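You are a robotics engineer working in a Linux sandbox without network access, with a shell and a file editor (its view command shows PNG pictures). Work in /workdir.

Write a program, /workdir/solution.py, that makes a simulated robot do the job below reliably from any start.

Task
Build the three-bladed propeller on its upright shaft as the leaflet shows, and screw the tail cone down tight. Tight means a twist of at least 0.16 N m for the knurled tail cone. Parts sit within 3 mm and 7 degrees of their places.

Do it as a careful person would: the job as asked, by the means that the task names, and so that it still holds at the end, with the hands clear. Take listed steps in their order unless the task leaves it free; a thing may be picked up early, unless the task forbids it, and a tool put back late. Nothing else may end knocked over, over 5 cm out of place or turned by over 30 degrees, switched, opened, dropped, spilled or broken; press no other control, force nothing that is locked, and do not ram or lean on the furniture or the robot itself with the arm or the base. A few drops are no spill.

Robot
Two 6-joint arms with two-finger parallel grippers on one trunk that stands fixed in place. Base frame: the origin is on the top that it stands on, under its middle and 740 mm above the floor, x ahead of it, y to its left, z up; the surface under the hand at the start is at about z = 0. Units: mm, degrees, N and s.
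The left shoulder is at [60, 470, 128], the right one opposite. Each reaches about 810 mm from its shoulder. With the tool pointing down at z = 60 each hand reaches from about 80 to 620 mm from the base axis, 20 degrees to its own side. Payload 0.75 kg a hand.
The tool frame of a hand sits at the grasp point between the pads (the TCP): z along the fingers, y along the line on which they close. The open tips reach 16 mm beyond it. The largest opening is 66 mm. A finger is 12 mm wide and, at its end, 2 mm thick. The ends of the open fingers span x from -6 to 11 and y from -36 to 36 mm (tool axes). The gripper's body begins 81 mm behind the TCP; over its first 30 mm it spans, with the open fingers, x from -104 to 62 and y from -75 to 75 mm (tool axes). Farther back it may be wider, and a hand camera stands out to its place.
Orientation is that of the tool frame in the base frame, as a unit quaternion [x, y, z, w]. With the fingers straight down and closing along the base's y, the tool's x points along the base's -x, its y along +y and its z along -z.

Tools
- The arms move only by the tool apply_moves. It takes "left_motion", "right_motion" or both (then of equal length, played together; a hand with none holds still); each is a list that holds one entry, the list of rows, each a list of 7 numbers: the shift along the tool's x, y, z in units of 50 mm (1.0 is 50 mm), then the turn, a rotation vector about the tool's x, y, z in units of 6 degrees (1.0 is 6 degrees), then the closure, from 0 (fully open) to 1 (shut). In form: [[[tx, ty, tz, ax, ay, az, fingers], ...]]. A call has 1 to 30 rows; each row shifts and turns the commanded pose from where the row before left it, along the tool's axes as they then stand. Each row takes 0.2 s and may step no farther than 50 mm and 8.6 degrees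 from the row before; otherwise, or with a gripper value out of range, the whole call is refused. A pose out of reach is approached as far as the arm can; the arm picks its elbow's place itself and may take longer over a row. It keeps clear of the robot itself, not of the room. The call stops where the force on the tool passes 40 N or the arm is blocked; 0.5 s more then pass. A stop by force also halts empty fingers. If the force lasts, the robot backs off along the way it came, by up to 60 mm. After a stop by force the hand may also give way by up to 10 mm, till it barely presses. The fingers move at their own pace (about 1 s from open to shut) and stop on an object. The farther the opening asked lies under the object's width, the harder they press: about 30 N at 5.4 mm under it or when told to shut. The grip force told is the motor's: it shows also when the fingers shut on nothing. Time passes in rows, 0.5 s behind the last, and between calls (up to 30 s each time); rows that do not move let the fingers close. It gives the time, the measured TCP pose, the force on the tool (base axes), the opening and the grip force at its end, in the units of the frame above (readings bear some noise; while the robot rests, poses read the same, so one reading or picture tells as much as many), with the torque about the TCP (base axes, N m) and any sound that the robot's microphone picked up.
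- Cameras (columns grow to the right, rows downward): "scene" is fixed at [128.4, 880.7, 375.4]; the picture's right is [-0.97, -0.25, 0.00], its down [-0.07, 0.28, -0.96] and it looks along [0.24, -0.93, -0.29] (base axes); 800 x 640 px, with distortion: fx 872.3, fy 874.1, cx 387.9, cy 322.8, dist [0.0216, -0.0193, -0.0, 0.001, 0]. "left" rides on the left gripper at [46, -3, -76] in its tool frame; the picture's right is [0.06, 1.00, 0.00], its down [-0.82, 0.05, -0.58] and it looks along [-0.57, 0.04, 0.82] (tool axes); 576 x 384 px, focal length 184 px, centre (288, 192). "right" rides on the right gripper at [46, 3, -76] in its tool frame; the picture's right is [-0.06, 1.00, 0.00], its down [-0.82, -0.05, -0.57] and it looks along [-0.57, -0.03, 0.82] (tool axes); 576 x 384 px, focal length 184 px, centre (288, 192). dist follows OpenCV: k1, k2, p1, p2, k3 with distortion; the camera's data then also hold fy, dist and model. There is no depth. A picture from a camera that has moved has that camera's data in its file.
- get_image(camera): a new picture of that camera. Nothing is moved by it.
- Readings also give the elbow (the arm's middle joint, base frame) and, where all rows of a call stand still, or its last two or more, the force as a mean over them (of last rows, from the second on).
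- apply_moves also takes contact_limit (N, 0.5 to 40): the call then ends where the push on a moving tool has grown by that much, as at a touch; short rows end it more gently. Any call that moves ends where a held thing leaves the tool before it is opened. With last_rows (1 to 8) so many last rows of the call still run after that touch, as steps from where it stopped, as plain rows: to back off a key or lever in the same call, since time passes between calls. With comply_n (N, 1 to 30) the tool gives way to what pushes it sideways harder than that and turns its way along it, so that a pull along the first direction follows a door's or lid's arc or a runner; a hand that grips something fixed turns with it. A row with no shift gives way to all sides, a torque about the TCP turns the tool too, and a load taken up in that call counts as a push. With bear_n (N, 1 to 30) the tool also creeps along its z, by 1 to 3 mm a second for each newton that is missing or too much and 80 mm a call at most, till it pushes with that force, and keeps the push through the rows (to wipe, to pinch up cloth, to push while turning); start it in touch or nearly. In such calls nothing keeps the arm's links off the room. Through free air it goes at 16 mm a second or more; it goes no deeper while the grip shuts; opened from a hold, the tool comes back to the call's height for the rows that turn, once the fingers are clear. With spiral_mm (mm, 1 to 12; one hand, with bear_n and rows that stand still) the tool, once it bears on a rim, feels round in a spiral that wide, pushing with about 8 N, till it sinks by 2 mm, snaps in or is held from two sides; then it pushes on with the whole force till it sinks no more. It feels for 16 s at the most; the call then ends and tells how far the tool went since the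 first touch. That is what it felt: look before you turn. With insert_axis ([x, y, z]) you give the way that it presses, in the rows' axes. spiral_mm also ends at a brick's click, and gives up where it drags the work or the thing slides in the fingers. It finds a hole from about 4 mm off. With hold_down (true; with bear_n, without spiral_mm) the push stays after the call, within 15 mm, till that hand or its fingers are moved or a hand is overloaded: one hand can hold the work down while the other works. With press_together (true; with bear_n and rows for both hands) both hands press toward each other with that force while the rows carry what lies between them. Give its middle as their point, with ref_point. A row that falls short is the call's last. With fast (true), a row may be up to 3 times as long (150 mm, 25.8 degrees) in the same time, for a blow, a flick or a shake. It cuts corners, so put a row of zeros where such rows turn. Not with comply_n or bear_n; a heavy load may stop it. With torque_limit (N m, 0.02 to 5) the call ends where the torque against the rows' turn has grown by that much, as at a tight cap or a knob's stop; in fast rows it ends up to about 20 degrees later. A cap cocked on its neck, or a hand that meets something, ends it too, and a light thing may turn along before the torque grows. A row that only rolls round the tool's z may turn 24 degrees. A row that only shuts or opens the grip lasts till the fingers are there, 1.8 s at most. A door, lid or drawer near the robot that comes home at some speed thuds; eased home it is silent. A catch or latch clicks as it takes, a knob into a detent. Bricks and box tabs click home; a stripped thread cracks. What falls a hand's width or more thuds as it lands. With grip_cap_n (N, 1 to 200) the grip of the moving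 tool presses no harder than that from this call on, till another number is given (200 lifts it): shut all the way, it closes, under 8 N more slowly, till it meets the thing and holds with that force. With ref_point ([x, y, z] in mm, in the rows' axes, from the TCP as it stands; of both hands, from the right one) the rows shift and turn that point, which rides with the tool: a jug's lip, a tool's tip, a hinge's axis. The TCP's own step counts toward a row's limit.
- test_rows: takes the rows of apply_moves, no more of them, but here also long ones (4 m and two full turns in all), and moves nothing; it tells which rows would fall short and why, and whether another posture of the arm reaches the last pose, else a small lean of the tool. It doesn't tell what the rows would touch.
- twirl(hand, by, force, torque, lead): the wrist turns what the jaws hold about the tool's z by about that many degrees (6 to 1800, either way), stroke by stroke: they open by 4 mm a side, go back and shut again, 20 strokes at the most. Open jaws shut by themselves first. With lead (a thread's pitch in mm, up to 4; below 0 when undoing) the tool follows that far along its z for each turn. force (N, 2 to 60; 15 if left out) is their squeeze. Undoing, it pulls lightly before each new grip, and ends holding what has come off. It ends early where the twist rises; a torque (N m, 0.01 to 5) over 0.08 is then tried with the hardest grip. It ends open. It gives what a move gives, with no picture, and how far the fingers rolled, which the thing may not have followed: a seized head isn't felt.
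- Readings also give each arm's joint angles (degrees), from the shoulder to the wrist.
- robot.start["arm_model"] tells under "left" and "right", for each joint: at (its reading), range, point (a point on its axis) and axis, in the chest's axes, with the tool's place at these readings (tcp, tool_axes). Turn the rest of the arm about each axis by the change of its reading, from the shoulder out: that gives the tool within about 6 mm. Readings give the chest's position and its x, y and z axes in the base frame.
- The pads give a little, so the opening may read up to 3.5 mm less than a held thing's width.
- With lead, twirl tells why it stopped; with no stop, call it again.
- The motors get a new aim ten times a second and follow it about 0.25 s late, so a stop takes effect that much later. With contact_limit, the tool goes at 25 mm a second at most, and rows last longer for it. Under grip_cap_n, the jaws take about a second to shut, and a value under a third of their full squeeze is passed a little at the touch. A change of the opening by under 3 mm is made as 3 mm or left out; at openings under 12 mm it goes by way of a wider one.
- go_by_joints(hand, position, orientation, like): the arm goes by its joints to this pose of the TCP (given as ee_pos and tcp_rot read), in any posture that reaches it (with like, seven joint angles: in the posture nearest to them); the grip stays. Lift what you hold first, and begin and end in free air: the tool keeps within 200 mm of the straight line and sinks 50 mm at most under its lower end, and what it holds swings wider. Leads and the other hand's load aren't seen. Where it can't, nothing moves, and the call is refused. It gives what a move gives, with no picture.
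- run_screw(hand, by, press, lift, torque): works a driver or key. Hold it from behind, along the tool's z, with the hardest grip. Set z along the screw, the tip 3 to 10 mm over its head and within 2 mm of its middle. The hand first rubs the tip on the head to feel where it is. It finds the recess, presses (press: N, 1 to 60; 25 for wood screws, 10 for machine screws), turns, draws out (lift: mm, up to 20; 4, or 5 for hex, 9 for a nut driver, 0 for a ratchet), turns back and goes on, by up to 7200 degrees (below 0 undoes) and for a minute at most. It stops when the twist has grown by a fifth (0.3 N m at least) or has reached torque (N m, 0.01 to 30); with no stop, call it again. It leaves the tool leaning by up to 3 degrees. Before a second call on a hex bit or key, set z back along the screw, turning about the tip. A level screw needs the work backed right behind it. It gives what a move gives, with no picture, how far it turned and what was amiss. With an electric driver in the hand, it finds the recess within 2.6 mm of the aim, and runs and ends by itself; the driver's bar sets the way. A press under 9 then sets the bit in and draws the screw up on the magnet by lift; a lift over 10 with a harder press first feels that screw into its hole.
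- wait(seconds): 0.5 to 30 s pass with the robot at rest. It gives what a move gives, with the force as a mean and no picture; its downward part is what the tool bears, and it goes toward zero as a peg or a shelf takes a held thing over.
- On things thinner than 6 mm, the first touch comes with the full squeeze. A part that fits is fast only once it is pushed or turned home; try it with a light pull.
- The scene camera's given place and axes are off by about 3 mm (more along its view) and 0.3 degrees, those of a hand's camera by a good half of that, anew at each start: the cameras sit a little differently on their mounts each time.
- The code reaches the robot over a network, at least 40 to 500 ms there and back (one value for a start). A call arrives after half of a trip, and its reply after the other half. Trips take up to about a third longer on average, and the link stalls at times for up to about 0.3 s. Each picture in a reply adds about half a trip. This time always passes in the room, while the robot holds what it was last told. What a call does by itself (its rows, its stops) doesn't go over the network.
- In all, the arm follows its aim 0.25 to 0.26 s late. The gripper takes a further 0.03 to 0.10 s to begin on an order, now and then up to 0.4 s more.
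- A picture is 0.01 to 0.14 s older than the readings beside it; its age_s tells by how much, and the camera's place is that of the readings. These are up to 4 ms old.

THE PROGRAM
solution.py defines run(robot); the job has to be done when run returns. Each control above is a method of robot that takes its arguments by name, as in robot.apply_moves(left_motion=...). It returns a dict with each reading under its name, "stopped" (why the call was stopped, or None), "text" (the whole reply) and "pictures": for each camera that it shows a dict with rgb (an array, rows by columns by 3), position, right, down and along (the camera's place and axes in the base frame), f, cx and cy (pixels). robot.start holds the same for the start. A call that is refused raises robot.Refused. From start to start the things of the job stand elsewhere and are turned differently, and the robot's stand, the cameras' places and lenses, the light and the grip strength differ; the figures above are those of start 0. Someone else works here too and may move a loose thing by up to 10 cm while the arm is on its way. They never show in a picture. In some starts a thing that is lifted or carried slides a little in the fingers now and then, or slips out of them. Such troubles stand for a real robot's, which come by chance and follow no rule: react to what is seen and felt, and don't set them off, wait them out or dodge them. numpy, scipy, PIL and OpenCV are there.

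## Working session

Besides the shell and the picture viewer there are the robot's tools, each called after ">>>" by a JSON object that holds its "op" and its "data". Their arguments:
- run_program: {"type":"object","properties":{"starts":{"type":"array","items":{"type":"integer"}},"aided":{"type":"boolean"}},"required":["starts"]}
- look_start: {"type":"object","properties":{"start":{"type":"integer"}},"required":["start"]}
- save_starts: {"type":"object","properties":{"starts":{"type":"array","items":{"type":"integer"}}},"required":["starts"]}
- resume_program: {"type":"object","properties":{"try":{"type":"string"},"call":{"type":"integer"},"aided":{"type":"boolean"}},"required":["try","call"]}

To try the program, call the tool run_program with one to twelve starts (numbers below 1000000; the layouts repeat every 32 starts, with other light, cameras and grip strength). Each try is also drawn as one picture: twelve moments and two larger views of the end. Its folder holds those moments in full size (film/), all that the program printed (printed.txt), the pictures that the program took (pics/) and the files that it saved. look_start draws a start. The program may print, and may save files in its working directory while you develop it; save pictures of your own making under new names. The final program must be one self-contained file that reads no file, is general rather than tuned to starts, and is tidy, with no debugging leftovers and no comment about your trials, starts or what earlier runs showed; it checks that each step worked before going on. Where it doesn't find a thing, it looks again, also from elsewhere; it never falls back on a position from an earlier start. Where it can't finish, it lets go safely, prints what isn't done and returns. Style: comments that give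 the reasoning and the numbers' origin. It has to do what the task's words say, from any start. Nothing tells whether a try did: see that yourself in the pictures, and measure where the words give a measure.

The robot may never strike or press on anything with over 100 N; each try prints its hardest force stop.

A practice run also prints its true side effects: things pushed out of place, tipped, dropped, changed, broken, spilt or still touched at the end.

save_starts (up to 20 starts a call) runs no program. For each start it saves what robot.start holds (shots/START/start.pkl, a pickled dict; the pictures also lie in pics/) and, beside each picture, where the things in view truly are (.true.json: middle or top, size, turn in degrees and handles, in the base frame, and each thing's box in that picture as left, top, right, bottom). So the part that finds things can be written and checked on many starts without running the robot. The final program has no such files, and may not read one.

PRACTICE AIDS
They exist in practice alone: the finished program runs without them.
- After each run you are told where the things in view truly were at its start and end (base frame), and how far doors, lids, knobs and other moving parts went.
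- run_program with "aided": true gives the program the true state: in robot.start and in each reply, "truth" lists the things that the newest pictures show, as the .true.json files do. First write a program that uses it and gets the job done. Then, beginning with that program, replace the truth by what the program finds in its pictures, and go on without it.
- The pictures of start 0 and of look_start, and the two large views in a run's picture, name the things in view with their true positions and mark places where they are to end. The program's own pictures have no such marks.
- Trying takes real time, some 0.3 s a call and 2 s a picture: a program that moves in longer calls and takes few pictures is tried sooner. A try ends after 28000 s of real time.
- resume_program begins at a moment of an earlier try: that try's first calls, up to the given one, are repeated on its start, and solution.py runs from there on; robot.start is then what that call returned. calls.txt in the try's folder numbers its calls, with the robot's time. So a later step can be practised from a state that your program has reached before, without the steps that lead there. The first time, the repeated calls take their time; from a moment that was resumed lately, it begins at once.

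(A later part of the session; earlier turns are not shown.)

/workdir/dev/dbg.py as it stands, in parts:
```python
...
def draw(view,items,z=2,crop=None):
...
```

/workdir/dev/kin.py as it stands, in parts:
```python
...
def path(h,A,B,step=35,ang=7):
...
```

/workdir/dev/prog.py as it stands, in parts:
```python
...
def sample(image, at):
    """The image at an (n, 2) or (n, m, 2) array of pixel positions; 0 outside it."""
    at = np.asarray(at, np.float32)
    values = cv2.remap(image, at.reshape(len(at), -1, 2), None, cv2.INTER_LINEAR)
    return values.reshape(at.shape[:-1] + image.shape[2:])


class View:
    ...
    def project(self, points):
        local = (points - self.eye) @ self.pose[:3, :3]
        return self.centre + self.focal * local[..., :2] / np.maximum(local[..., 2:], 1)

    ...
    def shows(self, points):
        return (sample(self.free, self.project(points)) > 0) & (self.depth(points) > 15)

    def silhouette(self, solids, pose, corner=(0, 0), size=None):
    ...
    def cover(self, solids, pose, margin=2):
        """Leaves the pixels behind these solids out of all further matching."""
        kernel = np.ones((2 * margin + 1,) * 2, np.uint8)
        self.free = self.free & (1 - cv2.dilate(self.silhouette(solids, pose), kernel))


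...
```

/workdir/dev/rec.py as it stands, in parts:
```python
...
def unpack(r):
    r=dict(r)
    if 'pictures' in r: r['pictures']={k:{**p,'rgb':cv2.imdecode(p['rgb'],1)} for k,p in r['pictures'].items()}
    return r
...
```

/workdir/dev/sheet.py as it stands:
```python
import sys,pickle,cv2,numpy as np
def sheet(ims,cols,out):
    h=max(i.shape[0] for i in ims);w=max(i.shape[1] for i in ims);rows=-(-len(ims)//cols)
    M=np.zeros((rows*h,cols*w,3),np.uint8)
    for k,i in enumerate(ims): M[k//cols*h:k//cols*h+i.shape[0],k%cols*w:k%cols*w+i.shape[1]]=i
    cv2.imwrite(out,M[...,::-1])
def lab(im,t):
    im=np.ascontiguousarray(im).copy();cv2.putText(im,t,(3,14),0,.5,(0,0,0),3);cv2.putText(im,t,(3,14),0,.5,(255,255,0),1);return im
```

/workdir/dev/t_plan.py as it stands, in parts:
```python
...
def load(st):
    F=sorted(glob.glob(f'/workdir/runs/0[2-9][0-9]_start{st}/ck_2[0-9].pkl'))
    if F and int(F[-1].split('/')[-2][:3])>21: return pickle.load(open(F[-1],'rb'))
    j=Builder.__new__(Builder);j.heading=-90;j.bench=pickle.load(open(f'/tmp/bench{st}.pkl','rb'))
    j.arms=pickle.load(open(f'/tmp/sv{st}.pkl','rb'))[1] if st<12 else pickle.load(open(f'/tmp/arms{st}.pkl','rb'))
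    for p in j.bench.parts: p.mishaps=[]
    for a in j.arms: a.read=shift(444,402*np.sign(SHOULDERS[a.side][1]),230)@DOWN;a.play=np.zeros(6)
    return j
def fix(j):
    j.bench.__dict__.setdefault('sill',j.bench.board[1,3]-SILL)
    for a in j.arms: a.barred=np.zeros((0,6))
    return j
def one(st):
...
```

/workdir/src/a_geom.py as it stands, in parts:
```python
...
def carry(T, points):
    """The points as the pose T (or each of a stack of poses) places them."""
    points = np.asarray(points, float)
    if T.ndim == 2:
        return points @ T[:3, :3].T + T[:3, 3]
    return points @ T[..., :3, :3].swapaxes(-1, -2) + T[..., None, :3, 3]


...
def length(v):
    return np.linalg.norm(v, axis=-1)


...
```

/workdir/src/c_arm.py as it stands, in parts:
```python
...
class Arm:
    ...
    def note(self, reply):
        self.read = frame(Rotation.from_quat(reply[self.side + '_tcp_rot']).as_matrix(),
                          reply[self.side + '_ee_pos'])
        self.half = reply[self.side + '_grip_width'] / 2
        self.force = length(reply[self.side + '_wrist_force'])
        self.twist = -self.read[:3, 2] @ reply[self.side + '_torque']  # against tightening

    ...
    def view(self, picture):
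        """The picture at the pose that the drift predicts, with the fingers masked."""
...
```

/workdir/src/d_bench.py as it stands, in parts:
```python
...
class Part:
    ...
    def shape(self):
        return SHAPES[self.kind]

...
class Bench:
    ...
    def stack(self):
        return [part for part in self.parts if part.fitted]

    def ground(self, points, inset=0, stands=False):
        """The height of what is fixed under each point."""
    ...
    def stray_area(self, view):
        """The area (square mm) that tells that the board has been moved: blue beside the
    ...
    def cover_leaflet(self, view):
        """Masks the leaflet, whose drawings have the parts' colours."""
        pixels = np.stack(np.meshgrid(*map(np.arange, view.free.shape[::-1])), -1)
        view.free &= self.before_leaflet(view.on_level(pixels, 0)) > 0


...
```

```bash
cd /workdir && cat src/f_work.py; sed -n 1,230p src/g_build.py
```

```text
# ------------------------------------------------------------ taking and leaving parts

class Handler(Scout):
    """Picks parts up and sets them down."""

    def pick(self, planner, arm):
        """Takes a loose part, in the way that is best after a closer look. Returns False
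        if this arm turns out to have no way."""
        part, kind = planner.part, planner.part.kind
        self.make_way(arm)
        plan = planner.allowed_pick(arm)
        if plan is not None:
            arm.grip(WIDEST)
            views = self.look_around(arm, plan.goal @ shift(z=-BACK_OFF),
                                     3 if kind in ('toothed half', 'cone') else 1)
            self.sight(part, views)
            plan = planner.allowed_pick(arm)
        if plan is None:
            return False
        part.mishaps.append((arm, plan.goal))  # till the part is seen to come along
        self.close_in(plan, views)
        self.take_hold(arm, part)
        arm.line(shift(z=30) @ arm.pose, 6)
        self.gauge(arm)
        part.anchor = part.in_hand
        part.mishaps.clear()
        return True

    def close_in(self, plan, views):
        """Brings the open fingers round the part, watching it on the way."""
        arm, part, kind = plan.arm, plan.part, plan.part.kind
        spare = opening(self.bench, kind, plan.goal, self.bench.obstacles([part]))[1]
        arm.grip(GRIPS[kind].half + spare)
        self.go(arm, plan.goal @ shift(z=-24))

        def miss():
            return abs(carry(invert(plan.goal) @ arm.pose, (0, 0, TIP)) - (0, 0, TIP))

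        for close in (False, True, True):
            views.insert(0, self.look(arm))
            part.pose, _ = refine(views, kind, part.pose, spread(1, 1, .5, 1, 1, 2),
                                  (2, 1.3, 1, .7))
            pose, share = refine(views[:1], kind, part.pose, spread(.5, .5, .5, 1, 1, 1),
                                 (1.5, 1, .7))
            if merit(views[:1], kind, pose, share, self.bench.let_down) < CONVINCING[kind] - .1:
                raise Trouble(f'the {kind} has moved')
            if (miss() < (1.3, 2, 1.3)).all():
                break
            if not close and spare < SPARE:
                arm.settle(plan.goal @ shift(z=-14), across=1, height=3)
            if not close:
                arm.line(plan.goal @ shift(z=-1.5), 5)
            arm.settle(plan.goal, across=1, height=1, rounds=5)
        if (miss() > (4, spare + 1, 5.5)).any():
            raise Trouble(f'the fingers do not get round the {kind}')

    @staticmethod
    def take_hold(arm, part):
        """Shuts the fingers, which centres the part between them."""
        ways, held = GRIPS[part.kind], invert(arm.pose) @ part.pose
        arm.grip(0)
        if abs(arm.half - ways.half) > 2.5:
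            raise Trouble(f'the fingers missed the {part.kind}')
        if part.kind == 'vane':  # the pads also square the root up
            face = held[:3, abs(held[1, :3]).argmax()]
            held = nudge(held, np.r_[0, 0, 0, np.cross(face, (0, np.sign(face[1]), 0)) / DEG])
        part.in_hand = part.anchor = shift(y=-carry(held, ways.point)[1]) @ held
        arm.load = part

    @staticmethod
    def let_go(arm, spare=SPARE):
        part = arm.load
        arm.ease()
        part.pose = arm.pose @ part.in_hand
        part.in_hand = arm.load = None
        arm.grip(GRIPS[part.kind].half + spare)

    def rise(self, arm):
        """Goes up till the hand and its load are over all that stands near."""
        low = carry(arm.pose, [(0, 0, TIP)])
        if arm.load is not None:
            low = np.vstack([low, carry(arm.pose @ arm.load.in_hand, arm.load.shape.hull)])
        points = self.bench.obstacles()
        top = points[length((points - low[0])[:, :2]) < 70, 2].max(initial=BLOCK_TOP)
        # The arm ends up to 10 mm short when it lifts.
        lift = min(top, 160) + 20 - low[:, 2].min()
        if lift > 5:
            arm.lift(lift)

    def set_down(self, arm, rest):
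        """Lowers the held part till it touches, and leaves it there."""
        part = arm.load

        def goal():
            for _ in range(8):
                costs, places = rate_rest(self.bench, arm, part, rest, invert(part.in_hand)[None])
                pose = self.bench.let_down(part.kind, places[0]) @ invert(part.in_hand)
                if np.isfinite(costs[0]) and arm.allowed(pose):
                    return pose
            raise Trouble(f'no way to set the {part.kind} down')

        self.go(arm, shift(z=35) @ goal())
        self.gauge(arm)
        self.release_at(arm, goal())
        part.pose = shift(*gap(rest, part.pose)[:2]) @ rest

    def release_at(self, arm, goal):
        arm.line(shift(z=4) @ goal, 6)
        arm.line(shift(z=-2) @ goal, 2, free=False)
        self.let_go(arm)
        if abs(arm.pose[2, 1]) > .3:  # one finger is partly under the part
            arm.line(arm.pose @ shift(z=-20), 5)
        self.rise(arm)
        arm.grip(WIDEST)

    def put_aside(self, arm):
        """Sets the held part down at a free spot, however askew it hangs in the fingers."""
        part = arm.load
        hands = np.array([turn(2, heading) @ turn(1, lean) @ DOWN
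                          for heading in range(0, 360, 30) for lean in range(-60, 61, 20)])
        rests = np.array(resting_places(self.bench, part, hands @ part.in_hand))
        goals = rests @ invert(part.in_hand)
        # The fingertips may reach lower than the part does, which then drops that far.
        drops = np.maximum(3 - self.bench.headroom(goals, WIDEST), 0)
        goals[:, 2, 3] += drops
        costs = (self.rate_lookouts(arm, shift(z=35) @ goals) + drops / 3
                 + self.bench.strain(arm, arm.joints_at(goals))
                 + angle_between(rests[:, :3, 2], UP) / 15)
        self.go(arm, shift(z=35) @ goals[costs.argmin()])
        self.release_at(arm, goals[costs.argmin()])

    def withdraw(self, arm):
        """Frees a hand from a step that failed."""
        part = arm.load
        arm.ease()
        if part is not None and (part.fitted or arm.half < 1.5):
            part.in_hand = arm.load = None
        if arm.load is None:
            arm.grip(max(arm.half, WIDEST * (1 - arm.closure)) + SPARE * (arm.closure == 1))
        self.rise(arm)
        if arm.load is not None:
            self.put_aside(arm)


# -------------------------------------------------------------------------- assembling

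SEAT_HEIGHTS = {'bearing': 38, 'washer': 66, 'dowelled half': 70, 'vane': 84.8,
                'toothed half': 82, 'cone': 103}
MOUTHS = {'vane': -6.8, 'toothed half': 10}  # where a bore begins, if not at the origin
DOWEL_TOP = 89.4
SHAFT_STEP = 99  # where the thread ends and the shaft widens
HUB = ('dowelled half', 'vane', 'toothed half')
HEADING = -90  # the leaflet's view from above has one blade along the board, to the right
ON_STACK = .42  # of its edges, a part on the stack shows over 0.55, an absent one 0.25
STROKE = 150  # the wrist rolls this far to either side
PITCH = 1.25  # of the cone's thread
TWIST = .22  # N m: the 0.16 asked, and a third more for what rubs
SURELY_TIGHT = .25  # as read at rest, when the wrist's own friction shows by up to 0.09


def entry(kind):
    """How high over its seat a part is when its bore meets the shaft's or dowel's end."""
    top = DOWEL_TOP if kind == 'vane' else SHAFT_TOP
    return top - SEAT_HEIGHTS[kind] - MOUTHS.get(kind, 0)


def heading_of(pose):
    return np.arctan2(pose[1, 0], pose[0, 0]) / DEG


def within_third(angle):
    """The hub looks the same after a third of a turn."""
    return (angle + 60) % 120 - 60


class Builder(Handler):
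    """Puts the parts on the shaft and checks how they sit."""

    def __init__(self, robot):
        super().__init__(robot)
        self.heading = HEADING  # of the hub, which turns freely till the cone is tight

    @property
    def askew(self):
        return abs(within_third(self.heading - HEADING))

    def about_shaft(self, angle):
        return self.bench.board @ turn(2, angle) @ invert(self.bench.board)

    def seats(self, kind, taken=None):
        """The poses in which the next part of this kind may go on the shaft."""
        seat = self.bench.board @ shift(z=SEAT_HEIGHTS[kind]) @ turn(2, self.heading)
        if kind != 'vane':
            return [seat]
        taken = [p for p in self.bench.stack if p.kind == kind] if taken is None else taken
        return [s for s in seat @ THIRDS @ shift(DOWEL_CIRCLE)
                if all(length((s - p.pose)[:2, 3]) > 10 for p in taken)]

    def look_at_stack(self, count):
        return self.look_at(carry(self.bench.board, (0, 0, SHAFT_TOP - 10)), count)

    def follow_hub(self, views, spins=(0,)):
        """Measures how far the hub has turned, trying from each of the spins; returns that."""
        hub = [p for p in self.bench.stack if p.kind in HUB and p.in_hand is None]
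        if not hub:
            return 0
        held = [(arm.load.shape, arm.pose @ arm.load.in_hand) for arm in self.arms if arm.load]
        about = carry(self.bench.board, (0, 0, SEAT_HEIGHTS['vane']))

        def fitted(spin, views, blurs, hiding):
            shapes = [(p.shape, self.about_shaft(spin) @ p.pose) for p in hub]
            targets = [Target(view, *own, None, held + [s for s in shapes if hiding and s is not own])
                       for view in views for own in shapes]
            step, share, _ = fit(targets, about, spread(.3, .3, .5, .3, .3, 3), blurs)
            return share, spin + step[5]

        spin = max(fitted(spin, views[:1], (4, 2.5, 1.5), False) for spin in spins)[1]
        spin = fitted(spin, views, (2, 1.3, 1), True)[1]
        self.heading += spin
        for part in hub:
            part.pose = self.about_shaft(spin) @ part.pose
        return spin

    def find_on_stack(self, views, kind, seat):
        """The share of edges and the pose of the best fit of a part at or over this seat."""
        others = [(STEELWORK, self.bench.board)] + [
            (p.shape, p.pose) for p in self.bench.stack if p.kind != kind]

        def fitted(height, spin):
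            return refine(views, kind, shift(z=height) @ seat @ turn(2, spin),
                          spread(.4, .4, 2, 3, 3, 5), (2.5, 1.5, 1, .7), others)[::-1]

        share, pose = fitted(0, 0)
        if share < .75:
            share, pose = max((fitted(h, 0) for h in np.arange(0, entry(kind), 4)),
                              key=lambda result: result[0])
        # A toothed half that is down has the heading of the hub.
        if kind == 'dowelled half' or kind == 'toothed half' and gap(seat, pose)[2] > 5:
            share, pose = max((fitted(gap(seat, pose)[2], spin) for spin in range(-60, 60, 10)),
                              key=lambda result: result[0])
        return share, pose

    def check_stack(self, views, kind):
        """Lists the parts of this kind that are truly on the stack, and whether they are home."""
        self.follow_hub(views, range(-60, 60, 6))
        self.bench.parts = [p for p in self.bench.parts if not (p.fitted and p.kind == kind)]
        for seat in self.seats(kind):
            share, pose = self.find_on_stack(views, kind, seat)
            if share > ON_STACK:
                part = Part(kind, pose, share)
                part.fitted = True
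                # A vane droops by 6 degrees till the toothed half clamps it.
                tilt = angle_between(pose[:3, 2], UP) - 5 * (kind == 'vane')
                part.home = gap(seat, pose)[2] < 3 and tilt < 6 and kind != 'cone'
                if kind == 'dowelled half':
                    self.heading = heading_of(invert(self.bench.board) @ pose)
                if kind == 'toothed half':
                    part.home &= self.askew < 3.5
                self.bench.parts.append(part)

    def choose_seat(self, arm):
        part = arm.load
        costs, places = rate_seats(self.bench, arm, part, self.seats(part.kind),
                                   invert(part.in_hand)[None])
        if not np.isfinite(costs[0]):
            raise Trouble(f'the {part.kind} sits too much askew in the fingers')
        return places[0]

    @staticmethod
    def miss(arm, seat):
        """The step from the seat to the held part, at the mouth of its bore."""
        return gap(seat, arm.pose @ arm.load.in_hand, (0, 0, MOUTHS.get(arm.load.kind, 0)))

    def line_up(self, arm, seat, height):
        """Holds the part this high over its seat; returns the seat as it now stands."""
        part = arm.load
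        mouth = (0, 0, MOUTHS.get(part.kind, 0))
        for _ in range(4):
            arm.settle(shift(z=height) @ seat @ invert(part.in_hand),
                       carry(part.in_hand, mouth), height=2)
            view = self.gauge(arm)
            if part.kind in HUB:
                seat = self.about_shaft(self.follow_hub([view])) @ seat
            miss = self.miss(arm, seat)
            if length(miss[:2]) < .8 and length(miss[3:5]) < 2.5:
                break
        return seat

    def start_on(self, arm):
        """Gets the held part's bore over the end of the shaft or dowel; returns its seat."""
        part = arm.load
        top = entry(part.kind)
        # The cone slips on by only 4 mm before its thread begins.
        entered = top - (2 if part.kind == 'cone' else 4)
        for attempt in range(4):
            for _ in range(3):  # on the way the part may shift, and another seat be better
                seat = self.choose_seat(arm)
                over = shift(z=SHAFT_TOP + 20 - seat[2, 3]) @ seat @ invert(part.in_hand)
                step = gap(arm.pose, over)
                if length(step[:2]) < 12 and length(step[3:]) < 20:
                    break
                self.rise(arm)
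                self.go(arm, over)
                self.gauge(arm)
            arm.line(shift(z=top + 8) @ seat @ invert(part.in_hand), 5)
            seat = self.line_up(arm, seat, top + 5.5)
            for _ in range(6):
                arm.sink(.5)
                if self.miss(arm, seat)[2] < entered - 1:
                    break
            if attempt and self.miss(arm, seat)[2] > entered:
                arm.feel_for_hole()
            self.gauge(arm)
            miss = self.miss(arm, seat)
            if miss[2] < entered and length(miss[:2]) < 2.2:
                part.fitted, part.pose = True, seat
                return seat
            arm.ease()
            arm.lift(max(top + 12 - miss[2], 8))
        raise Trouble(f'the {part.kind} does not go on')

    def lower(self, arm, seat, height):
        """Aims the held part 4 mm under this height over its seat, which is as hard as it
        can be pushed without sliding in the fingers. Returns whether it got there."""
        arm.line(shift(z=height - 4) @ seat @ invert(arm.load.in_hand), 3, free=False)
        for _ in range(2):
            if self.miss(arm, seat)[2] > height + 2:
                arm.wiggle()
                arm.sink(.4)
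        self.gauge(arm)
        return self.miss(arm, seat)[2] < height + 3

    def mesh_teeth(self, arm, seat):
        """Lowers the toothed half till its teeth, 10 mm long, are between the roots. The
        hub would turn along under it, so it is lifted to try a little to either side."""
        for offset in (0, 1.5, -1.5, 3, -3, 5, -5):
            if self.lower(arm, seat @ turn(2, offset), 2):
                return seat @ turn(2, offset)
            arm.line(shift(z=14) @ seat @ invert(arm.load.in_hand), 3, free=False)
            seat = self.about_shaft(self.follow_hub([self.gauge(arm)], (0, -6, 6))) @ seat
        return seat

    def push_home(self, arm, seat):
        """Slides the held part down to its seat. If it stays caught at the shaft's step,
        that is because the hand leans on it; it slips down when the fingers open."""
        part = arm.load
        step = SHAFT_STEP - seat[2, 3]
        if part.kind == 'toothed half':
            seat = self.mesh_teeth(arm, seat)
        if (part.kind in ('vane', 'toothed half') or self.miss(arm, seat)[2] < step - 4
                or self.lower(arm, seat, step - 5)):
            self.lower(arm, seat, 0)
        if part.kind == 'toothed half' and self.miss(arm, seat)[2] < 5:
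            for _ in range(3):  # the teeth now carry the whole hub round
                self.follow_hub([self.look(arm)], (0, -6, 6, -12, 12))
                error = within_third(HEADING - self.heading)
                if abs(error) < 1.5:
                    break
                arm.line(self.about_shaft(error) @ arm.pose, free=False)
        self.let_go(arm, 3.5 if part.kind == 'toothed half' else SPARE)

    def retake(self, part):
        """Brings an open hand round a part on the stack; returns the arm and the seat."""
        kind, ways = part.kind, GRIPS[part.kind]
        costs, places = zip(*(rate_seats(self.bench, arm, part, [part.pose]) for arm in self.arms))
        costs = np.array(costs) + ways.costs
        which, grip = np.unravel_index(costs.argmin(), costs.shape)
        if not np.isfinite(costs.min()):
            raise Trouble(f'no way to get at the {kind} on the shaft')
        arm, part.pose = self.arms[which], places[which][grip]
        goal = part.pose @ ways.poses[grip]
        self.make_way(arm)
        arm.grip(ways.half + (3.5 if kind == 'toothed half' else SPARE))
        for pose in (shift(z=SHAFT_TOP + 55 - goal[2, 3]) @ goal, shift(z=20) @ goal, goal):
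```

```bash
cd /workdir && sed -n 230,410p src/g_build.py; cat dev/harness.py dev/exp.py dev/t_stray.py
```

```text
        for pose in (shift(z=SHAFT_TOP + 55 - goal[2, 3]) @ goal, shift(z=20) @ goal, goal):
            arm.line(pose, 5) if pose[2, 3] < SHAFT_TOP + 54 else self.go(arm, pose)
            self.look(arm)
        arm.settle(goal, across=1, height=1, rounds=5)
        seats = np.concatenate([s @ ways.symmetries for s in self.seats(kind, ())])
        return arm, min(seats, key=lambda seat: length(gap(seat, part.pose)))

    def find_cone(self, arm, part):
        """The height of the cone over its seat, seen from the open hand around it."""
        seat = self.seats('cone')[0]
        view = self.look(arm)
        part.pose, part.score = refine([view], 'cone', shift(z=gap(seat, part.pose)[2]) @ seat,
                                       spread(.3, .3, 3, .5, .5, .1))
        if part.score < .35:
            raise Trouble('the cone is not on the shaft')
        self.follow_hub([view], (0, -6, 6))
        if self.askew > 5:
            raise Trouble('the hub has turned')
        return gap(seat, part.pose)[2]

    @staticmethod
    def snug(arm):
        """Turns the held cone on degree by degree; returns the twist that it took. With
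        a weak grip the pads slip, and hold best once in some 15 degrees."""
        twists = [0, 0]
        while len(twists) < 32 and twists[-2] < SURELY_TIGHT + .07:
            arm.send([arm.aim @ turn(2, 1)] * 3)
            twists = sorted([*twists, arm.twist])
        return twists[-2]  # the highest reading may be noise

    def screw(self, arm, part):
        """Turns the cone down, stroke by stroke, and then tight."""
        seat = self.seats('cone')[0]

        def around(height):
            """Upright round the knurled band, the fingertips 3 mm over its lower edge."""
            return (shift(*seat[:3, 3]) @ shift(z=height + 3 + TIP)
                    @ turn(2, heading_of(arm.pose @ DOWN)) @ DOWN)

        arm.settle(around(gap(seat, part.pose)[2]), across=1.5)
        stopped, binds, snugs, heights = False, 0, 0, [np.inf] * 2
        for stroke in range(24):  # nine would do
            arm.roll(-STROKE)
            height = self.find_cone(arm, part)
            heights.append(height)
            arm.settle(around(height), across=.9, height=1.2, rounds=4)
            self.take_hold(arm, part)
            # Heights read up to 2 mm too much. If the pads slip, no twist stops the stroke.
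            if height < 4 and (stopped or heights[-3] - height < .6):
                # Each further try asks a little less, for the grip may be too weak.
                part.home = self.snug(arm) > max(SURELY_TIGHT - .02 * snugs, .2)
                snugs += 1
            if not part.home:
                if height > entry('cone') - 6:  # a light push, till the thread has caught
                    arm.sink(min(.8 + .3 * stroke, 2))
                start = arm.joints[5]
                stopped = arm.roll(STROKE, 3 if stopped else 10, torque_limit=TWIST)
                turned = arm.joints[5] - start
                if stopped and turned < 15 and height > 4:  # the thread is crossed
                    binds += 1
                    arm.roll(-STROKE - 15, 5)
                height -= PITCH * turned / 360
            self.let_go(arm, 5)
            part.pose = shift(z=height) @ seat
            if part.home:
                return
            if binds > 3:
                break
        raise Trouble('the cone does not come tight')

    def advance(self, kind):
        """Takes one step toward having another part of this kind home."""
        part = next((p for p in self.bench.stack if p.kind == kind and not p.home), None)
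        if part is not None:
            arm, seat = self.retake(part)
            if kind != 'cone':
                self.take_hold(arm, part)
        else:
            arm = self.fetch(kind)
            if arm is None:
                return
            part, seat = arm.load, self.start_on(arm)
            if kind == 'cone':
                self.let_go(arm, 5)
        count = len(self.bench.stack)
        if kind == 'cone':
            self.screw(arm, part)
        else:
            self.push_home(arm, seat)
            part.pose = seat
        self.rise(arm)
        views = self.look_at_stack(1)
        if kind == 'cone':
            self.follow_hub(views, (0, -6, 6))
        else:
            self.check_stack(views, kind)
        if len(self.bench.stack) < count:
            raise Trouble(f'a {kind} has come off the stack')

    def fetch(self, kind):
        """Picks up a loose part. Returns the arm if that can seat it; if not, the part is
        set down in a better place or attitude."""
        planners = [Planner(self.bench, self.arms, part, self.seats(kind))
                    for part in self.bench.parts if part.kind == kind and not part.fitted]
        if not planners:
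            raise Trouble(f'no {kind} is to be seen')
        plan, planner = min(((p.pick(self.arms), p) for p in planners), key=lambda p: p[0].cost)
        if not np.isfinite(plan.cost):  # from afar it may only have looked that way
            self.sight(plan.part, self.look_at(plan.part.middle, 3))
            plan = planner.pick(self.arms)
        if not np.isfinite(plan.cost):
            raise Trouble(f'no way to take the {kind}')
        if not self.pick(planner, plan.arm):
            return None
        rest = planner.rest(plan.arm)
        if rest is None:
            return plan.arm
        self.set_down(plan.arm, rest)
        return None

    def recover(self, kind, number):
        """Frees the hands after a step has failed, and finds out how things stand."""
        for arm in self.arms:
            self.withdraw(arm)
        self.check_stack(self.look_at_stack(2), kind)
        for part in self.bench.stack:
            if part.kind == 'toothed half' and self.askew > 3.5:
                part.home = False  # it is taken once more, to turn the hub back
        if sum(p.kind == kind for p in self.bench.stack) < STOCK[kind]:
            self.survey(number)

    def remaining(self):
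        return [kind for kind, count in STOCK.items()
                if sum(p.kind == kind and p.home for p in self.bench.parts) < count]

    def build(self):
        """Works through the leaflet. A part gets ten tries, setting it down included."""
        tries, surveys = dict.fromkeys(STOCK, 0), dict.fromkeys(STOCK, 0)
        troubled = False
        while self.remaining():
            kind = self.remaining()[0]
            tries[kind] += 1
            if tries[kind] > 12 + 2 * STOCK[kind]:
                raise Trouble(f'too many tries for the {kind}')
            try:
                if troubled:
                    surveys[kind] += 1
                    self.recover(kind, surveys[kind] - 1)
                    troubled = False
                if kind in self.remaining():
                    self.advance(kind)
            except Trouble as trouble:
                print('Starting over on a part:', trouble)
                troubled = True

    def stand_clear(self):
        for arm in self.arms:
            try:
                self.withdraw(arm)
                self.park(arm)
            except Trouble as trouble:
                print(f'The {arm.side} hand is not clear:', trouble)


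def run(robot):
    builder = Builder(robot)
    try:
        builder.first_survey()
        builder.build()
        print('The propeller is built and its tail cone is tight.')
    except Trouble as trouble:
        print(f'Given up: {trouble}. Not done:', ', '.join(builder.remaining()))
    builder.stand_clear()
import sys,os,json,pickle,time,traceback,glob
os.environ['OMP_NUM_THREADS']=os.environ['OPENBLAS_NUM_THREADS']='1'
from rec import *
import prog,dbg
from dbg import *
cv2.setNumThreads(1)
prog.Job=Job=Builder
R=None;J=None;PICS=[];LOG=None
def log(*a):
    R.t=R.last.get('time_s',R.__dict__.get('tt',0));R.tt=R.t
    print(f"[{R.base+R.n} {R.t:.0f}s]",*a,file=LOG)
def checkpoint(j,tag=''):
    r=j.arms[0].robot
    for a in j.arms:a.robot=None
    pickle.dump(j,open(f'ck_{R.base+R.n}.pkl','wb'))
    for a in j.arms:a.robot=r
    log('CHECKPOINT',R.base+R.n,tag)
def shot(view,label,items=None,centre=None,h=70,z=3):
    j=J;arm=view.arm;tool=view.pose@invert(arm.mount)
    if items is None:
        items=[(s,j.bench.board,(255,0,255)) for s in (BOARD,BLOCK,STEELWORK,STANDS)]+[(p.shape,p.pose if p.in_hand is None else tool@p.in_hand,(0,255,255)) for p in j.bench.parts if p.in_hand is None or p is arm.load]
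    c=carry(tool,(3,0,24)) if centre is None else centre
    os.makedirs('v',exist_ok=True)
    cv2.imwrite(f'v/{view.n:04d}_{label}.jpg',lab(draw(view,items,z,(c,h)),f'{view.n} {label}')[...,::-1],[cv2.IMWRITE_JPEG_QUALITY,93])
def wrap(cls,name,after):
    f=getattr(cls,name);static=isinstance(cls.__dict__[name],staticmethod)
    def g(*a,**k):
        r=f(*a,**k);after(r,*a,**k);return r
    setattr(cls,name,staticmethod(g) if static else g)
def before(cls,name,fn):
    f=getattr(cls,name);static=isinstance(cls.__dict__[name],staticmethod)
    def g(*a,**k): fn(*a,**k);return f(*a,**k)
    setattr(cls,name,staticmethod(g) if static else g)
def aview(v,arm,p): v.arm=arm;v.n=R.base+R.n
wrap(Arm,'view',aview)
wrap(Arm,'locate',lambda r,arm,v,l:(not r or abs(arm.play).max()>.9) and log('locate',arm.side,r,'play',arm.play))
wrap(Scout,'look',lambda v,j,arm:shot(v,'look'))
wrap(Scout,'sight',lambda r,j,p,vs:(log('sight',p.kind,f'{p.score:.2f}',desc(p.pose)),[shot(v,'sight',centre=p.middle,h=50,z=4) for v in vs]))
wrap(Scout,'gauge',lambda v,j,arm:(log('gauge',f'{arm.load.score:.2f}',arm.load.in_hand[:3,3].round(1),rotvec((arm.load.in_hand@invert(getattr(arm.load,'first',arm.load.in_hand)))[:3,:3]).round(1)),shot(v,'gauge'),arm.load.__dict__.setdefault('first',arm.load.in_hand)))
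wrap(Scout,'take_stock',lambda r,j,vs:(log('stock board',j.bench.board[:2,3].round(),'leaflet',j.bench.leaflet),[log('   ',p.kind,f'{p.score:.2f}',desc(p.pose)) for p in j.bench.parts if not p.fitted]))
wrap(Handler,'let_go',lambda r,*a:[p.__dict__.pop('first',0) for p in J.bench.parts])
LAST=[None]
def amiss(r,arm,seat):
    if LAST[0]!=R.n: log('miss',r.round(1))
    LAST[0]=R.n
wrap(Builder,'miss',amiss)
wrap(Builder,'find_on_stack',lambda r,j,vs,kind,seat:log('on_stack',kind,f'{r[0]:.2f}',gap(seat,r[1]).round(1)))
wrap(Builder,'follow_hub',lambda r,j,*a:r and log(f'hub {r:.1f} -> {j.heading:.1f}'))
wrap(Builder,'find_cone',lambda r,j,arm,p:log(f'cone {r:.2f} score {p.score:.2f}',(p.pose-j.bench.board)[:2,3],'hand',(arm.pose-p.pose)[:3,3]))
wrap(Builder,'check_stack',lambda r,j,vs,kind:(log('stack',[(p.kind[:4],bool(p.home)) for p in j.bench.stack if p.kind==kind]),[shot(v,'stack',centre=j.bench.board[:3,3]+(0,0,80),h=70) for v in vs]))
def pdesc(p):
    T=p.goal;return f"{p.part.kind} {p.arm.side} cost {p.cost:.1f} at {p.part.pose[:3,3].round()} lean {angle_between(T[:3,2],-UP):.0f} grip {angle_between(p.grip[:3,2],-UP):.0f}"
before(Handler,'set_down',lambda j,a,r:log('set_down',desc(r)))
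before(Handler,'put_aside',lambda j,a:log('PUT ASIDE'))
wrap(Planner,'allowed_pick',lambda p,*a:log('=== PLAN',p and pdesc(p)))
wrap(Arm,'allowed',lambda r,arm,T:r or log('BARRED',arm.side,arm.barred[-1].round()))
wrap(Bench,'stray_area',lambda r,b,v:r>150 and log('stray',r))
wrap(Builder,'snug',lambda r,arm:log(f'snug {r:.3f} roll {arm.joints[5]:.1f}'))
wrap(Bench,'follow_board',lambda r,b,v:log('BOARD',desc(b.board)))
wrap(Handler,'pick',lambda r,j,_,p:log('picked',r,r and f'lean {angle_between(p.pose[:3,2],-UP):.0f} grip {angle_between(_.part.in_hand[:3,2],-UP):.0f}'))
before(Builder,'advance',lambda j,k:checkpoint(j,k))
before(Builder,'recover',lambda j,k,n:(log('RECOVER',k,n),checkpoint(j,'recover')))
before(Builder,'retake',lambda j,p:log('RETAKE',p.kind))
before(Builder,'start_on',lambda j,a:log('start_on'))
before(Arm,'feel_for_hole',lambda a:log('SPIRAL'))
wrap(Arm,'play_rows',lambda r,arm,*a,**k:(r or R.last.get('sound') or 'heard' in R.last['text'] or 'microphone' in R.last['text']) and log('STOP',r,[l for l in R.last['text'].split('\n') if 'sound' in l or 'heard' in l or 'microphone' in l]))
wrap(Arm,'roll',lambda r,arm,to,*a,**k:k and log('roll',r,f'{arm.joints[5]:.1f} twist {arm.twist:.3f} F',R.last[arm.side+'_wrist_force']))
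wrap(Arm,'settle',lambda r,arm,goal,point=(0,0,16),*a,**k:r or log('settle',r,gap(arm.pose,goal,point).round(1)))
wrap(Arm,'grip',lambda r,arm,half:half==0 and log('grip',arm.side,half,'->',arm.half,R.last[arm.side+'_grasp_force']))
wrap(Scout,'travel',lambda r,j,arm,q,*a,**k:(abs(arm.joints-q).max()>2.5) and log('travel',arm.side,arm.joints-q))
def tinit(self,*a): Exception.__init__(self,*a);log('TROUBLE',*a)
Trouble.__init__=tinit
def run(robot):
    global R,J,LOG
    R=Rec(robot);R.base=0;LOG=open('log.txt','w',buffering=1);t=time.time()
    import exp
    try:
        if 'scene' not in robot.start.get('pictures',{}):
            run_,n=open('/workdir/dev/resume.txt').read().split();R.base=int(n)
            J=pickle.load(open(f'/workdir/runs/{run_}/ck_{n}.pkl','rb'))
            for a in J.arms:a.robot=R
            for a in J.arms:
                if a.side+'_ee_pos' in robot.start: assert length(a.read[:3,3]-robot.start[a.side+'_ee_pos'])<8,('DIVERGED',a.read[:3,3],robot.start[a.side+'_ee_pos'])
        else: J=Builder(R);getattr(exp,'RAW',0) or J.first_survey()
        exp.main(J,R)
    except Exception: traceback.print_exc(file=LOG);traceback.print_exc(limit=-2,file=sys.stdout)
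    log('wall',time.time()-t,'robot',R.wall,'cpu',time.process_time())
from harness import *
class Enough(Exception): pass
N=[0]
def count(j,k,n):
    N[0]+=1
    if N[0]>5: raise Enough()
before(Builder,'recover',count)
def torque_test(j):
    part=j.bench.stack[-1];part=[p for p in j.bench.stack if p.kind=='cone'][0]
    arm,seat=j.retake(part);j.take_hold(arm,part);arm.roll(arm.joints[5]);q0=arm.joints[5]
    for i in range(14):
        arm.send([arm.aim@turn(2,1)]*4)
        log('TQ',i+1,f'lag {joints_for(arm.side,arm.aim)[5]-arm.joints[5]:.2f} moved {arm.joints[5]-q0:.2f} twist {arm.twist:.3f}',R.last['text'].split('time_s')[0],[l for l in R.last['text'].split('\n')[1:] if not l.startswith(('left','right','chest'))])
    j.let_go(arm,5)
def main(j,R):
    try:
        j.build();print('BUILT')
    except Trouble as t: print('GIVEN UP',t,j.remaining())
    except Enough: print('ENOUGH')
    j.stand_clear()
from t_plan import *
import rec
def one(run):
    L=rec.load(run);cks=sorted(int(f.split('_')[-1][:-4]) for f in glob.glob(f'/workdir/runs/{run}/ck_*.pkl'));out=[];j=None;V=[]
    for n,(name,k,r) in enumerate(L):
        if name=='apply_moves' and j:
            for a in j.arms: a.note(r)
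        if name=='get_image' and j:
            arm=j.arms[k['camera']=='right'];v=arm.view(rec.unpack(r)['pictures'][arm.side])
            if run.endswith('28') and 475<=n<=485: V.append(arm.view(rec.unpack(r)['pictures'][arm.side]))
            for p in j.bench.parts:
                if p.in_hand is None: v.cover(p.shape.solids,p.pose,3)
            j.bench.cover_leaflet(v);out.append((n,int(j.bench.stray_area(v))))
            if n==485 and V:
                import copy;b=copy.deepcopy(j.bench);t=time.time();b.follow_board(V);print(desc(j.bench.board),desc(b.board),time.time()-t)
        if n in cks: j=fix(pickle.load(open(f'/workdir/runs/{run}/ck_{n}.pkl','rb')))
    return run,len(out),[o for o in out if o[1]>150 or run.endswith('28') and 428<o[0]<475][:40]
if __name__=='__main__':
    from multiprocessing import Pool
    with Pool(2) as p:
        for o in p.imap(one,[f'024_start{s}' for s in (28,2,12,25,26,27,30,31)]+[f'022_start{s}' for s in (7,4,29,1)]): print(*o,flush=True)
```

```bash
cd /workdir && cat dev/t_plan.py | head -40; cat dev/rec.py; cat dev/dbg.py | head -60
```

```text
from dbg import *
import pickle,time,sys
kinds=[a for a in sys.argv[1:] if not a[0].isdigit()]
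def load(st):
    F=sorted(glob.glob(f'/workdir/runs/0[2-9][0-9]_start{st}/ck_2[0-9].pkl'))
    if F and int(F[-1].split('/')[-2][:3])>21: return pickle.load(open(F[-1],'rb'))
    j=Builder.__new__(Builder);j.heading=-90;j.bench=pickle.load(open(f'/tmp/bench{st}.pkl','rb'))
    j.arms=pickle.load(open(f'/tmp/sv{st}.pkl','rb'))[1] if st<12 else pickle.load(open(f'/tmp/arms{st}.pkl','rb'))
    for p in j.bench.parts: p.mishaps=[]
    for a in j.arms: a.read=shift(444,402*np.sign(SHOULDERS[a.side][1]),230)@DOWN;a.play=np.zeros(6)
    return j
def fix(j):
    j.bench.__dict__.setdefault('sill',j.bench.board[1,3]-SILL)
    for a in j.arms: a.barred=np.zeros((0,6))
    return j
def one(st):
    j=fix(load(st));b=j.bench;out=f'{st}: ';t=time.time()
    for kind in ('bearing','washer','dowelled half','vane','vane','vane','toothed half','cone'):
        seats=j.seats(kind);out+=f' | {kind[:1]}'
        for it in range(4):
            pl,P=min(((P.pick(j.arms),P) for P in (Planner(b,j.arms,p,seats) for p in b.parts if p.kind==kind and not p.fitted)),key=lambda p:p[0].cost)
            T=pl.goal;out+=f" {pl.arm.side[0]}{pl.cost:.0f}";p=pl.part
            if pl.cost>14: out+=f"(lean {angle_between(T[:3,2],-UP):.0f} g{angle_between(pl.grip[:3,2],-UP):.0f} {p.middle.round()} leaf {b.before_leaflet(p.middle):.0f})"
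            if not np.isfinite(pl.cost): p.fitted=True;p.pose=seats[0];break
            held=invert(pl.grip)
            if kind=='vane': face=held[:3,abs(held[1,:3]).argmax()];held=nudge(held,np.r_[0,0,0,np.cross(face,(0,np.sign(face[1]),0))/DEG])
            pl.grip=invert(held);p.in_hand=held;rest=P.rest(pl.arm);p.in_hand=None
            if rest is None: p.pose=rate_seats(b,pl.arm,p,seats,pl.grip[None])[1][0];p.fitted=True;break
            p.pose=rest;out+='>'
    return out+f' {time.time()-t:.0f}s'
if __name__=='__main__':
    from multiprocessing import Pool
    with Pool(2) as p:
        for o in p.imap(one,[int(a) for a in sys.argv[1:] if a.isdigit()] or [*range(25),29]): print(o,flush=True)
import pickle,cv2,numpy as np,time
def pack(r):
    r=dict(r)
    if 'pictures' in r: r['pictures']={k:{**p,'rgb':cv2.imencode('.png',p['rgb'])[1]} for k,p in r['pictures'].items()}
    return r
def unpack(r):
    r=dict(r)
    if 'pictures' in r: r['pictures']={k:{**p,'rgb':cv2.imdecode(p['rgb'],1)} for k,p in r['pictures'].items()}
    return r
class Rec:
    def __init__(s,robot):
        s.robot=robot;s.start=robot.start;s.Refused=robot.Refused;s.f=open('rec.pkl','wb');s.n=0;s.last=robot.start;s.wall=0;pickle.dump(('start',{},pack(robot.start)),s.f)
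    def __getattr__(s,name):
        def call(**kw):
            t=time.time();r=getattr(s.robot,name)(**kw);s.wall+=time.time()-t;s.n+=1;s.last=r;pickle.dump((name,kw,pack(r)),s.f);s.f.flush();return r
        return call
def load(run):
    f=open(f'/workdir/runs/{run}/rec.pkl','rb');L=[]
    while True:
        try: L.append(pickle.load(f))
        except EOFError: return L
class End(BaseException): pass
class Replay:
    """feeds recorded replies; moves are matched loosely, pictures in order"""
    class Refused(Exception): pass
    def __init__(s,run,n=0): s.L=load(run);s.start=unpack(s.L[0][2]);s.n=n;s.last=s.start;s.wall=0
    def __getattr__(s,name):
        def call(**kw):
            if s.n+1>=len(s.L): raise End()
            if name=='get_image':
                while s.L[s.n+1][0]!=name:
                    s.n+=1
                    if s.n+1>=len(s.L): raise End()
            elif s.L[s.n+1][0]=='get_image':
                return [r for k,_,r in s.L[:s.n+1] if k!='get_image'][-1]
            s.n+=1;s.last=unpack(s.L[s.n][2]);return s.last
        return call
import json,glob,os,cv2,numpy as np
from sheet import sheet,lab
import prog
from prog import *
np.set_printoptions(precision=2,suppress=True,linewidth=170)
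NAMES={'flanged stern bearing':'bearing','red thrust washer':'washer','dowelled hub half':'dowelled half','propeller vane':'vane','toothed hub half':'toothed half','knurled tail cone':'cone'}
def truth(start):
    T={}
    for f in glob.glob(f'/workdir/shots/{start%32}/pics/*.true.json'):
        for t in json.load(open(f))['things']: T[(t['name'],tuple(t['centre']))]=t
    return list(T.values())
def draw(view,items,z=2,crop=None):
    im=cv2.resize(np.uint8(np.clip(view.raw*1.0,0,255)),None,fx=z,fy=z,interpolation=cv2.INTER_CUBIC)
    for shape,pose,col in items:
        idx=shape.edges(carry(invert(pose),view.eye),False)
        P=carry(pose,shape.point[idx]);P=P[view.depth(P)>10]
        for u,v in np.int32(((view.project(P)+.5)*z)): 
            if 0<=u<im.shape[1] and 0<=v<im.shape[0]: im[v,u]=col
    if crop is not None:
        c,h=crop;u,v=(view.project(c)+.5)*z
        im=cv2.getRectSubPix(im,(int(2*h*z),)*2,(float(u),float(v)))
    return im
def scene(bench):
    return [(s,bench.board,(255,0,255)) for s in (BOARD,BLOCK,STEELWORK,STANDS)]+[(p.shape,p.pose,(0,255,255)) for p in bench.parts]
def desc(T):
    R=T[:3,:3]
    return f"{T[:3,3].round(1)} tilt {angle_between(R[:,2],np.array([0,0,1.])):.1f} xhead {np.arctan2(R[1,0],R[0,0])/DEG:.1f} zhead {np.arctan2(R[1,2],R[0,2])/DEG:.0f}"
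def heavy(d):
    v=View(dict(rgb=cv2.imdecode(d['png'],1),f=d['f'],cx=d['c'][0],cy=d['c'][1]),d['pose'],d['gain'])
    v.free=np.unpackbits(d['free'])[:330*576].reshape(330,576);v.side=d['side'];return v
def data(run):
    import pickle
    return pickle.load(open(f'/workdir/runs/{run}/data.pkl','rb'))
def views_at(run,ck,calls,base):
    """located views of a run's pictures, with the state of checkpoint ck"""
    import pickle,rec
    j=pickle.load(open(f'/workdir/runs/{run}/ck_{ck}.pkl','rb'));L=rec.load(run);V=[]
    for n in calls:
        name,k,r=L[n-base];side=k['camera'];arm=[a for a in j.arms if a.side==side][0]
        arm.half=[x[2][side+'_grip_width'] for x in L[:n-base] if side+'_grip_width' in x[2]][-1]/2
        v=arm.view(rec.unpack(r)['pictures'][side]);arm.locate(v,j.bench.landmarks(v));j.bench.cover_leaflet(v);v.arm=arm;V.append(v)
    return j,V
```

```bash
cd /workdir/dev && export OMP_NUM_THREADS=1 OPENBLAS_NUM_THREADS=1 && cat > t_stray2.py <<'E'
from t_plan import *
import rec
def marks(b,view):
    grid = np.stack(np.mgrid[-200:201:4, -268:269:4, :1], -1).reshape(-1, 3)
    beside = 1 - cv2.dilate(view.silhouette(BLOCK.solids, b.board), np.ones((13, 13)))
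    im=draw(view,[(s,b.board,(255,0,255)) for s in (BOARD,BLOCK)],1)
    for colour, z,c in (('blue', BLOCK_TOP,(255,0,0)), ('green', BOARD_TOP,(255,255,0))):
        points = carry(b.board, grid + (0, 0, z));rays = view.eye - points
        plain = view.shows(points) & (length(rays) < np.minimum(350, 2.4 * rays[:, 2]))
        if colour == 'green': plain &= b.ground(points, 10) > 0
        px=view.project(points);hit=plain&(sample(view.colour(colour) * beside,px)>.8)
        for u,v in np.int32(px[hit]): im[v,u]=c
    return im
def get(run,ns):
    L=rec.load(run);cks=sorted(int(f.split('_')[-1][:-4]) for f in glob.glob(f'/workdir/runs/{run}/ck_*.pkl'));out=[];j=None
    for n,(name,k,r) in enumerate(L):
        if name=='apply_moves' and j:
            for a in j.arms: a.note(r)
        if n in ns:
            arm=j.arms[k['camera']=='right'];v=arm.view(rec.unpack(r)['pictures'][arm.side])
            for p in j.bench.parts:
                if p.in_hand is None: v.cover(p.shape.solids,p.pose,3)
            j.bench.cover_leaflet(v);out.append(lab(marks(j.bench,v),f'{run} {n} {j.bench.stray_area(v)}'))
        if n in cks: j=fix(pickle.load(open(f'/workdir/runs/{run}/ck_{n}.pkl','rb')))
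    return out
ims=get('024_start28',(113,121))+get('024_start2',(451,))+get('024_start12',(120,))+get('024_start25',(142,))+get('024_start31',(511,))
cv2.imwrite('/workdir/pics/v.png',np.vstack([np.hstack(ims[i:i+2]) for i in range(0,6,2)])[...,::-1])
E
python t_stray2.py; python - <<'E'
import sys;sys.path.insert(0,'/workdir/dev')
from t_stray import *
print(one('022_start4'))
E
```

```text
('022_start4', 337, [(140, 544), (142, 624), (172, 3584), (174, 288), (176, 240), (252, 9296), (258, 160), (265, 2272), (268, 3888), (306, 3296), (318, 320), (394, 448), (405, 2528), (408, 1168), (415, 368), (421, 944), (434, 4848), (438, 400), (466, 688), (473, 5520), (480, 7056), (486, 720), (499, 3456), (503, 13712), (533, 576), (535, 608), (538, 304), (545, 368), (551, 1200), (564, 4160), (566, 4288), (596, 304), (629, 5328), (631, 9888), (690, 3328), (693, 8352), (700, 1120), (706, 560), (719, 3344), (721, 5744)])
```

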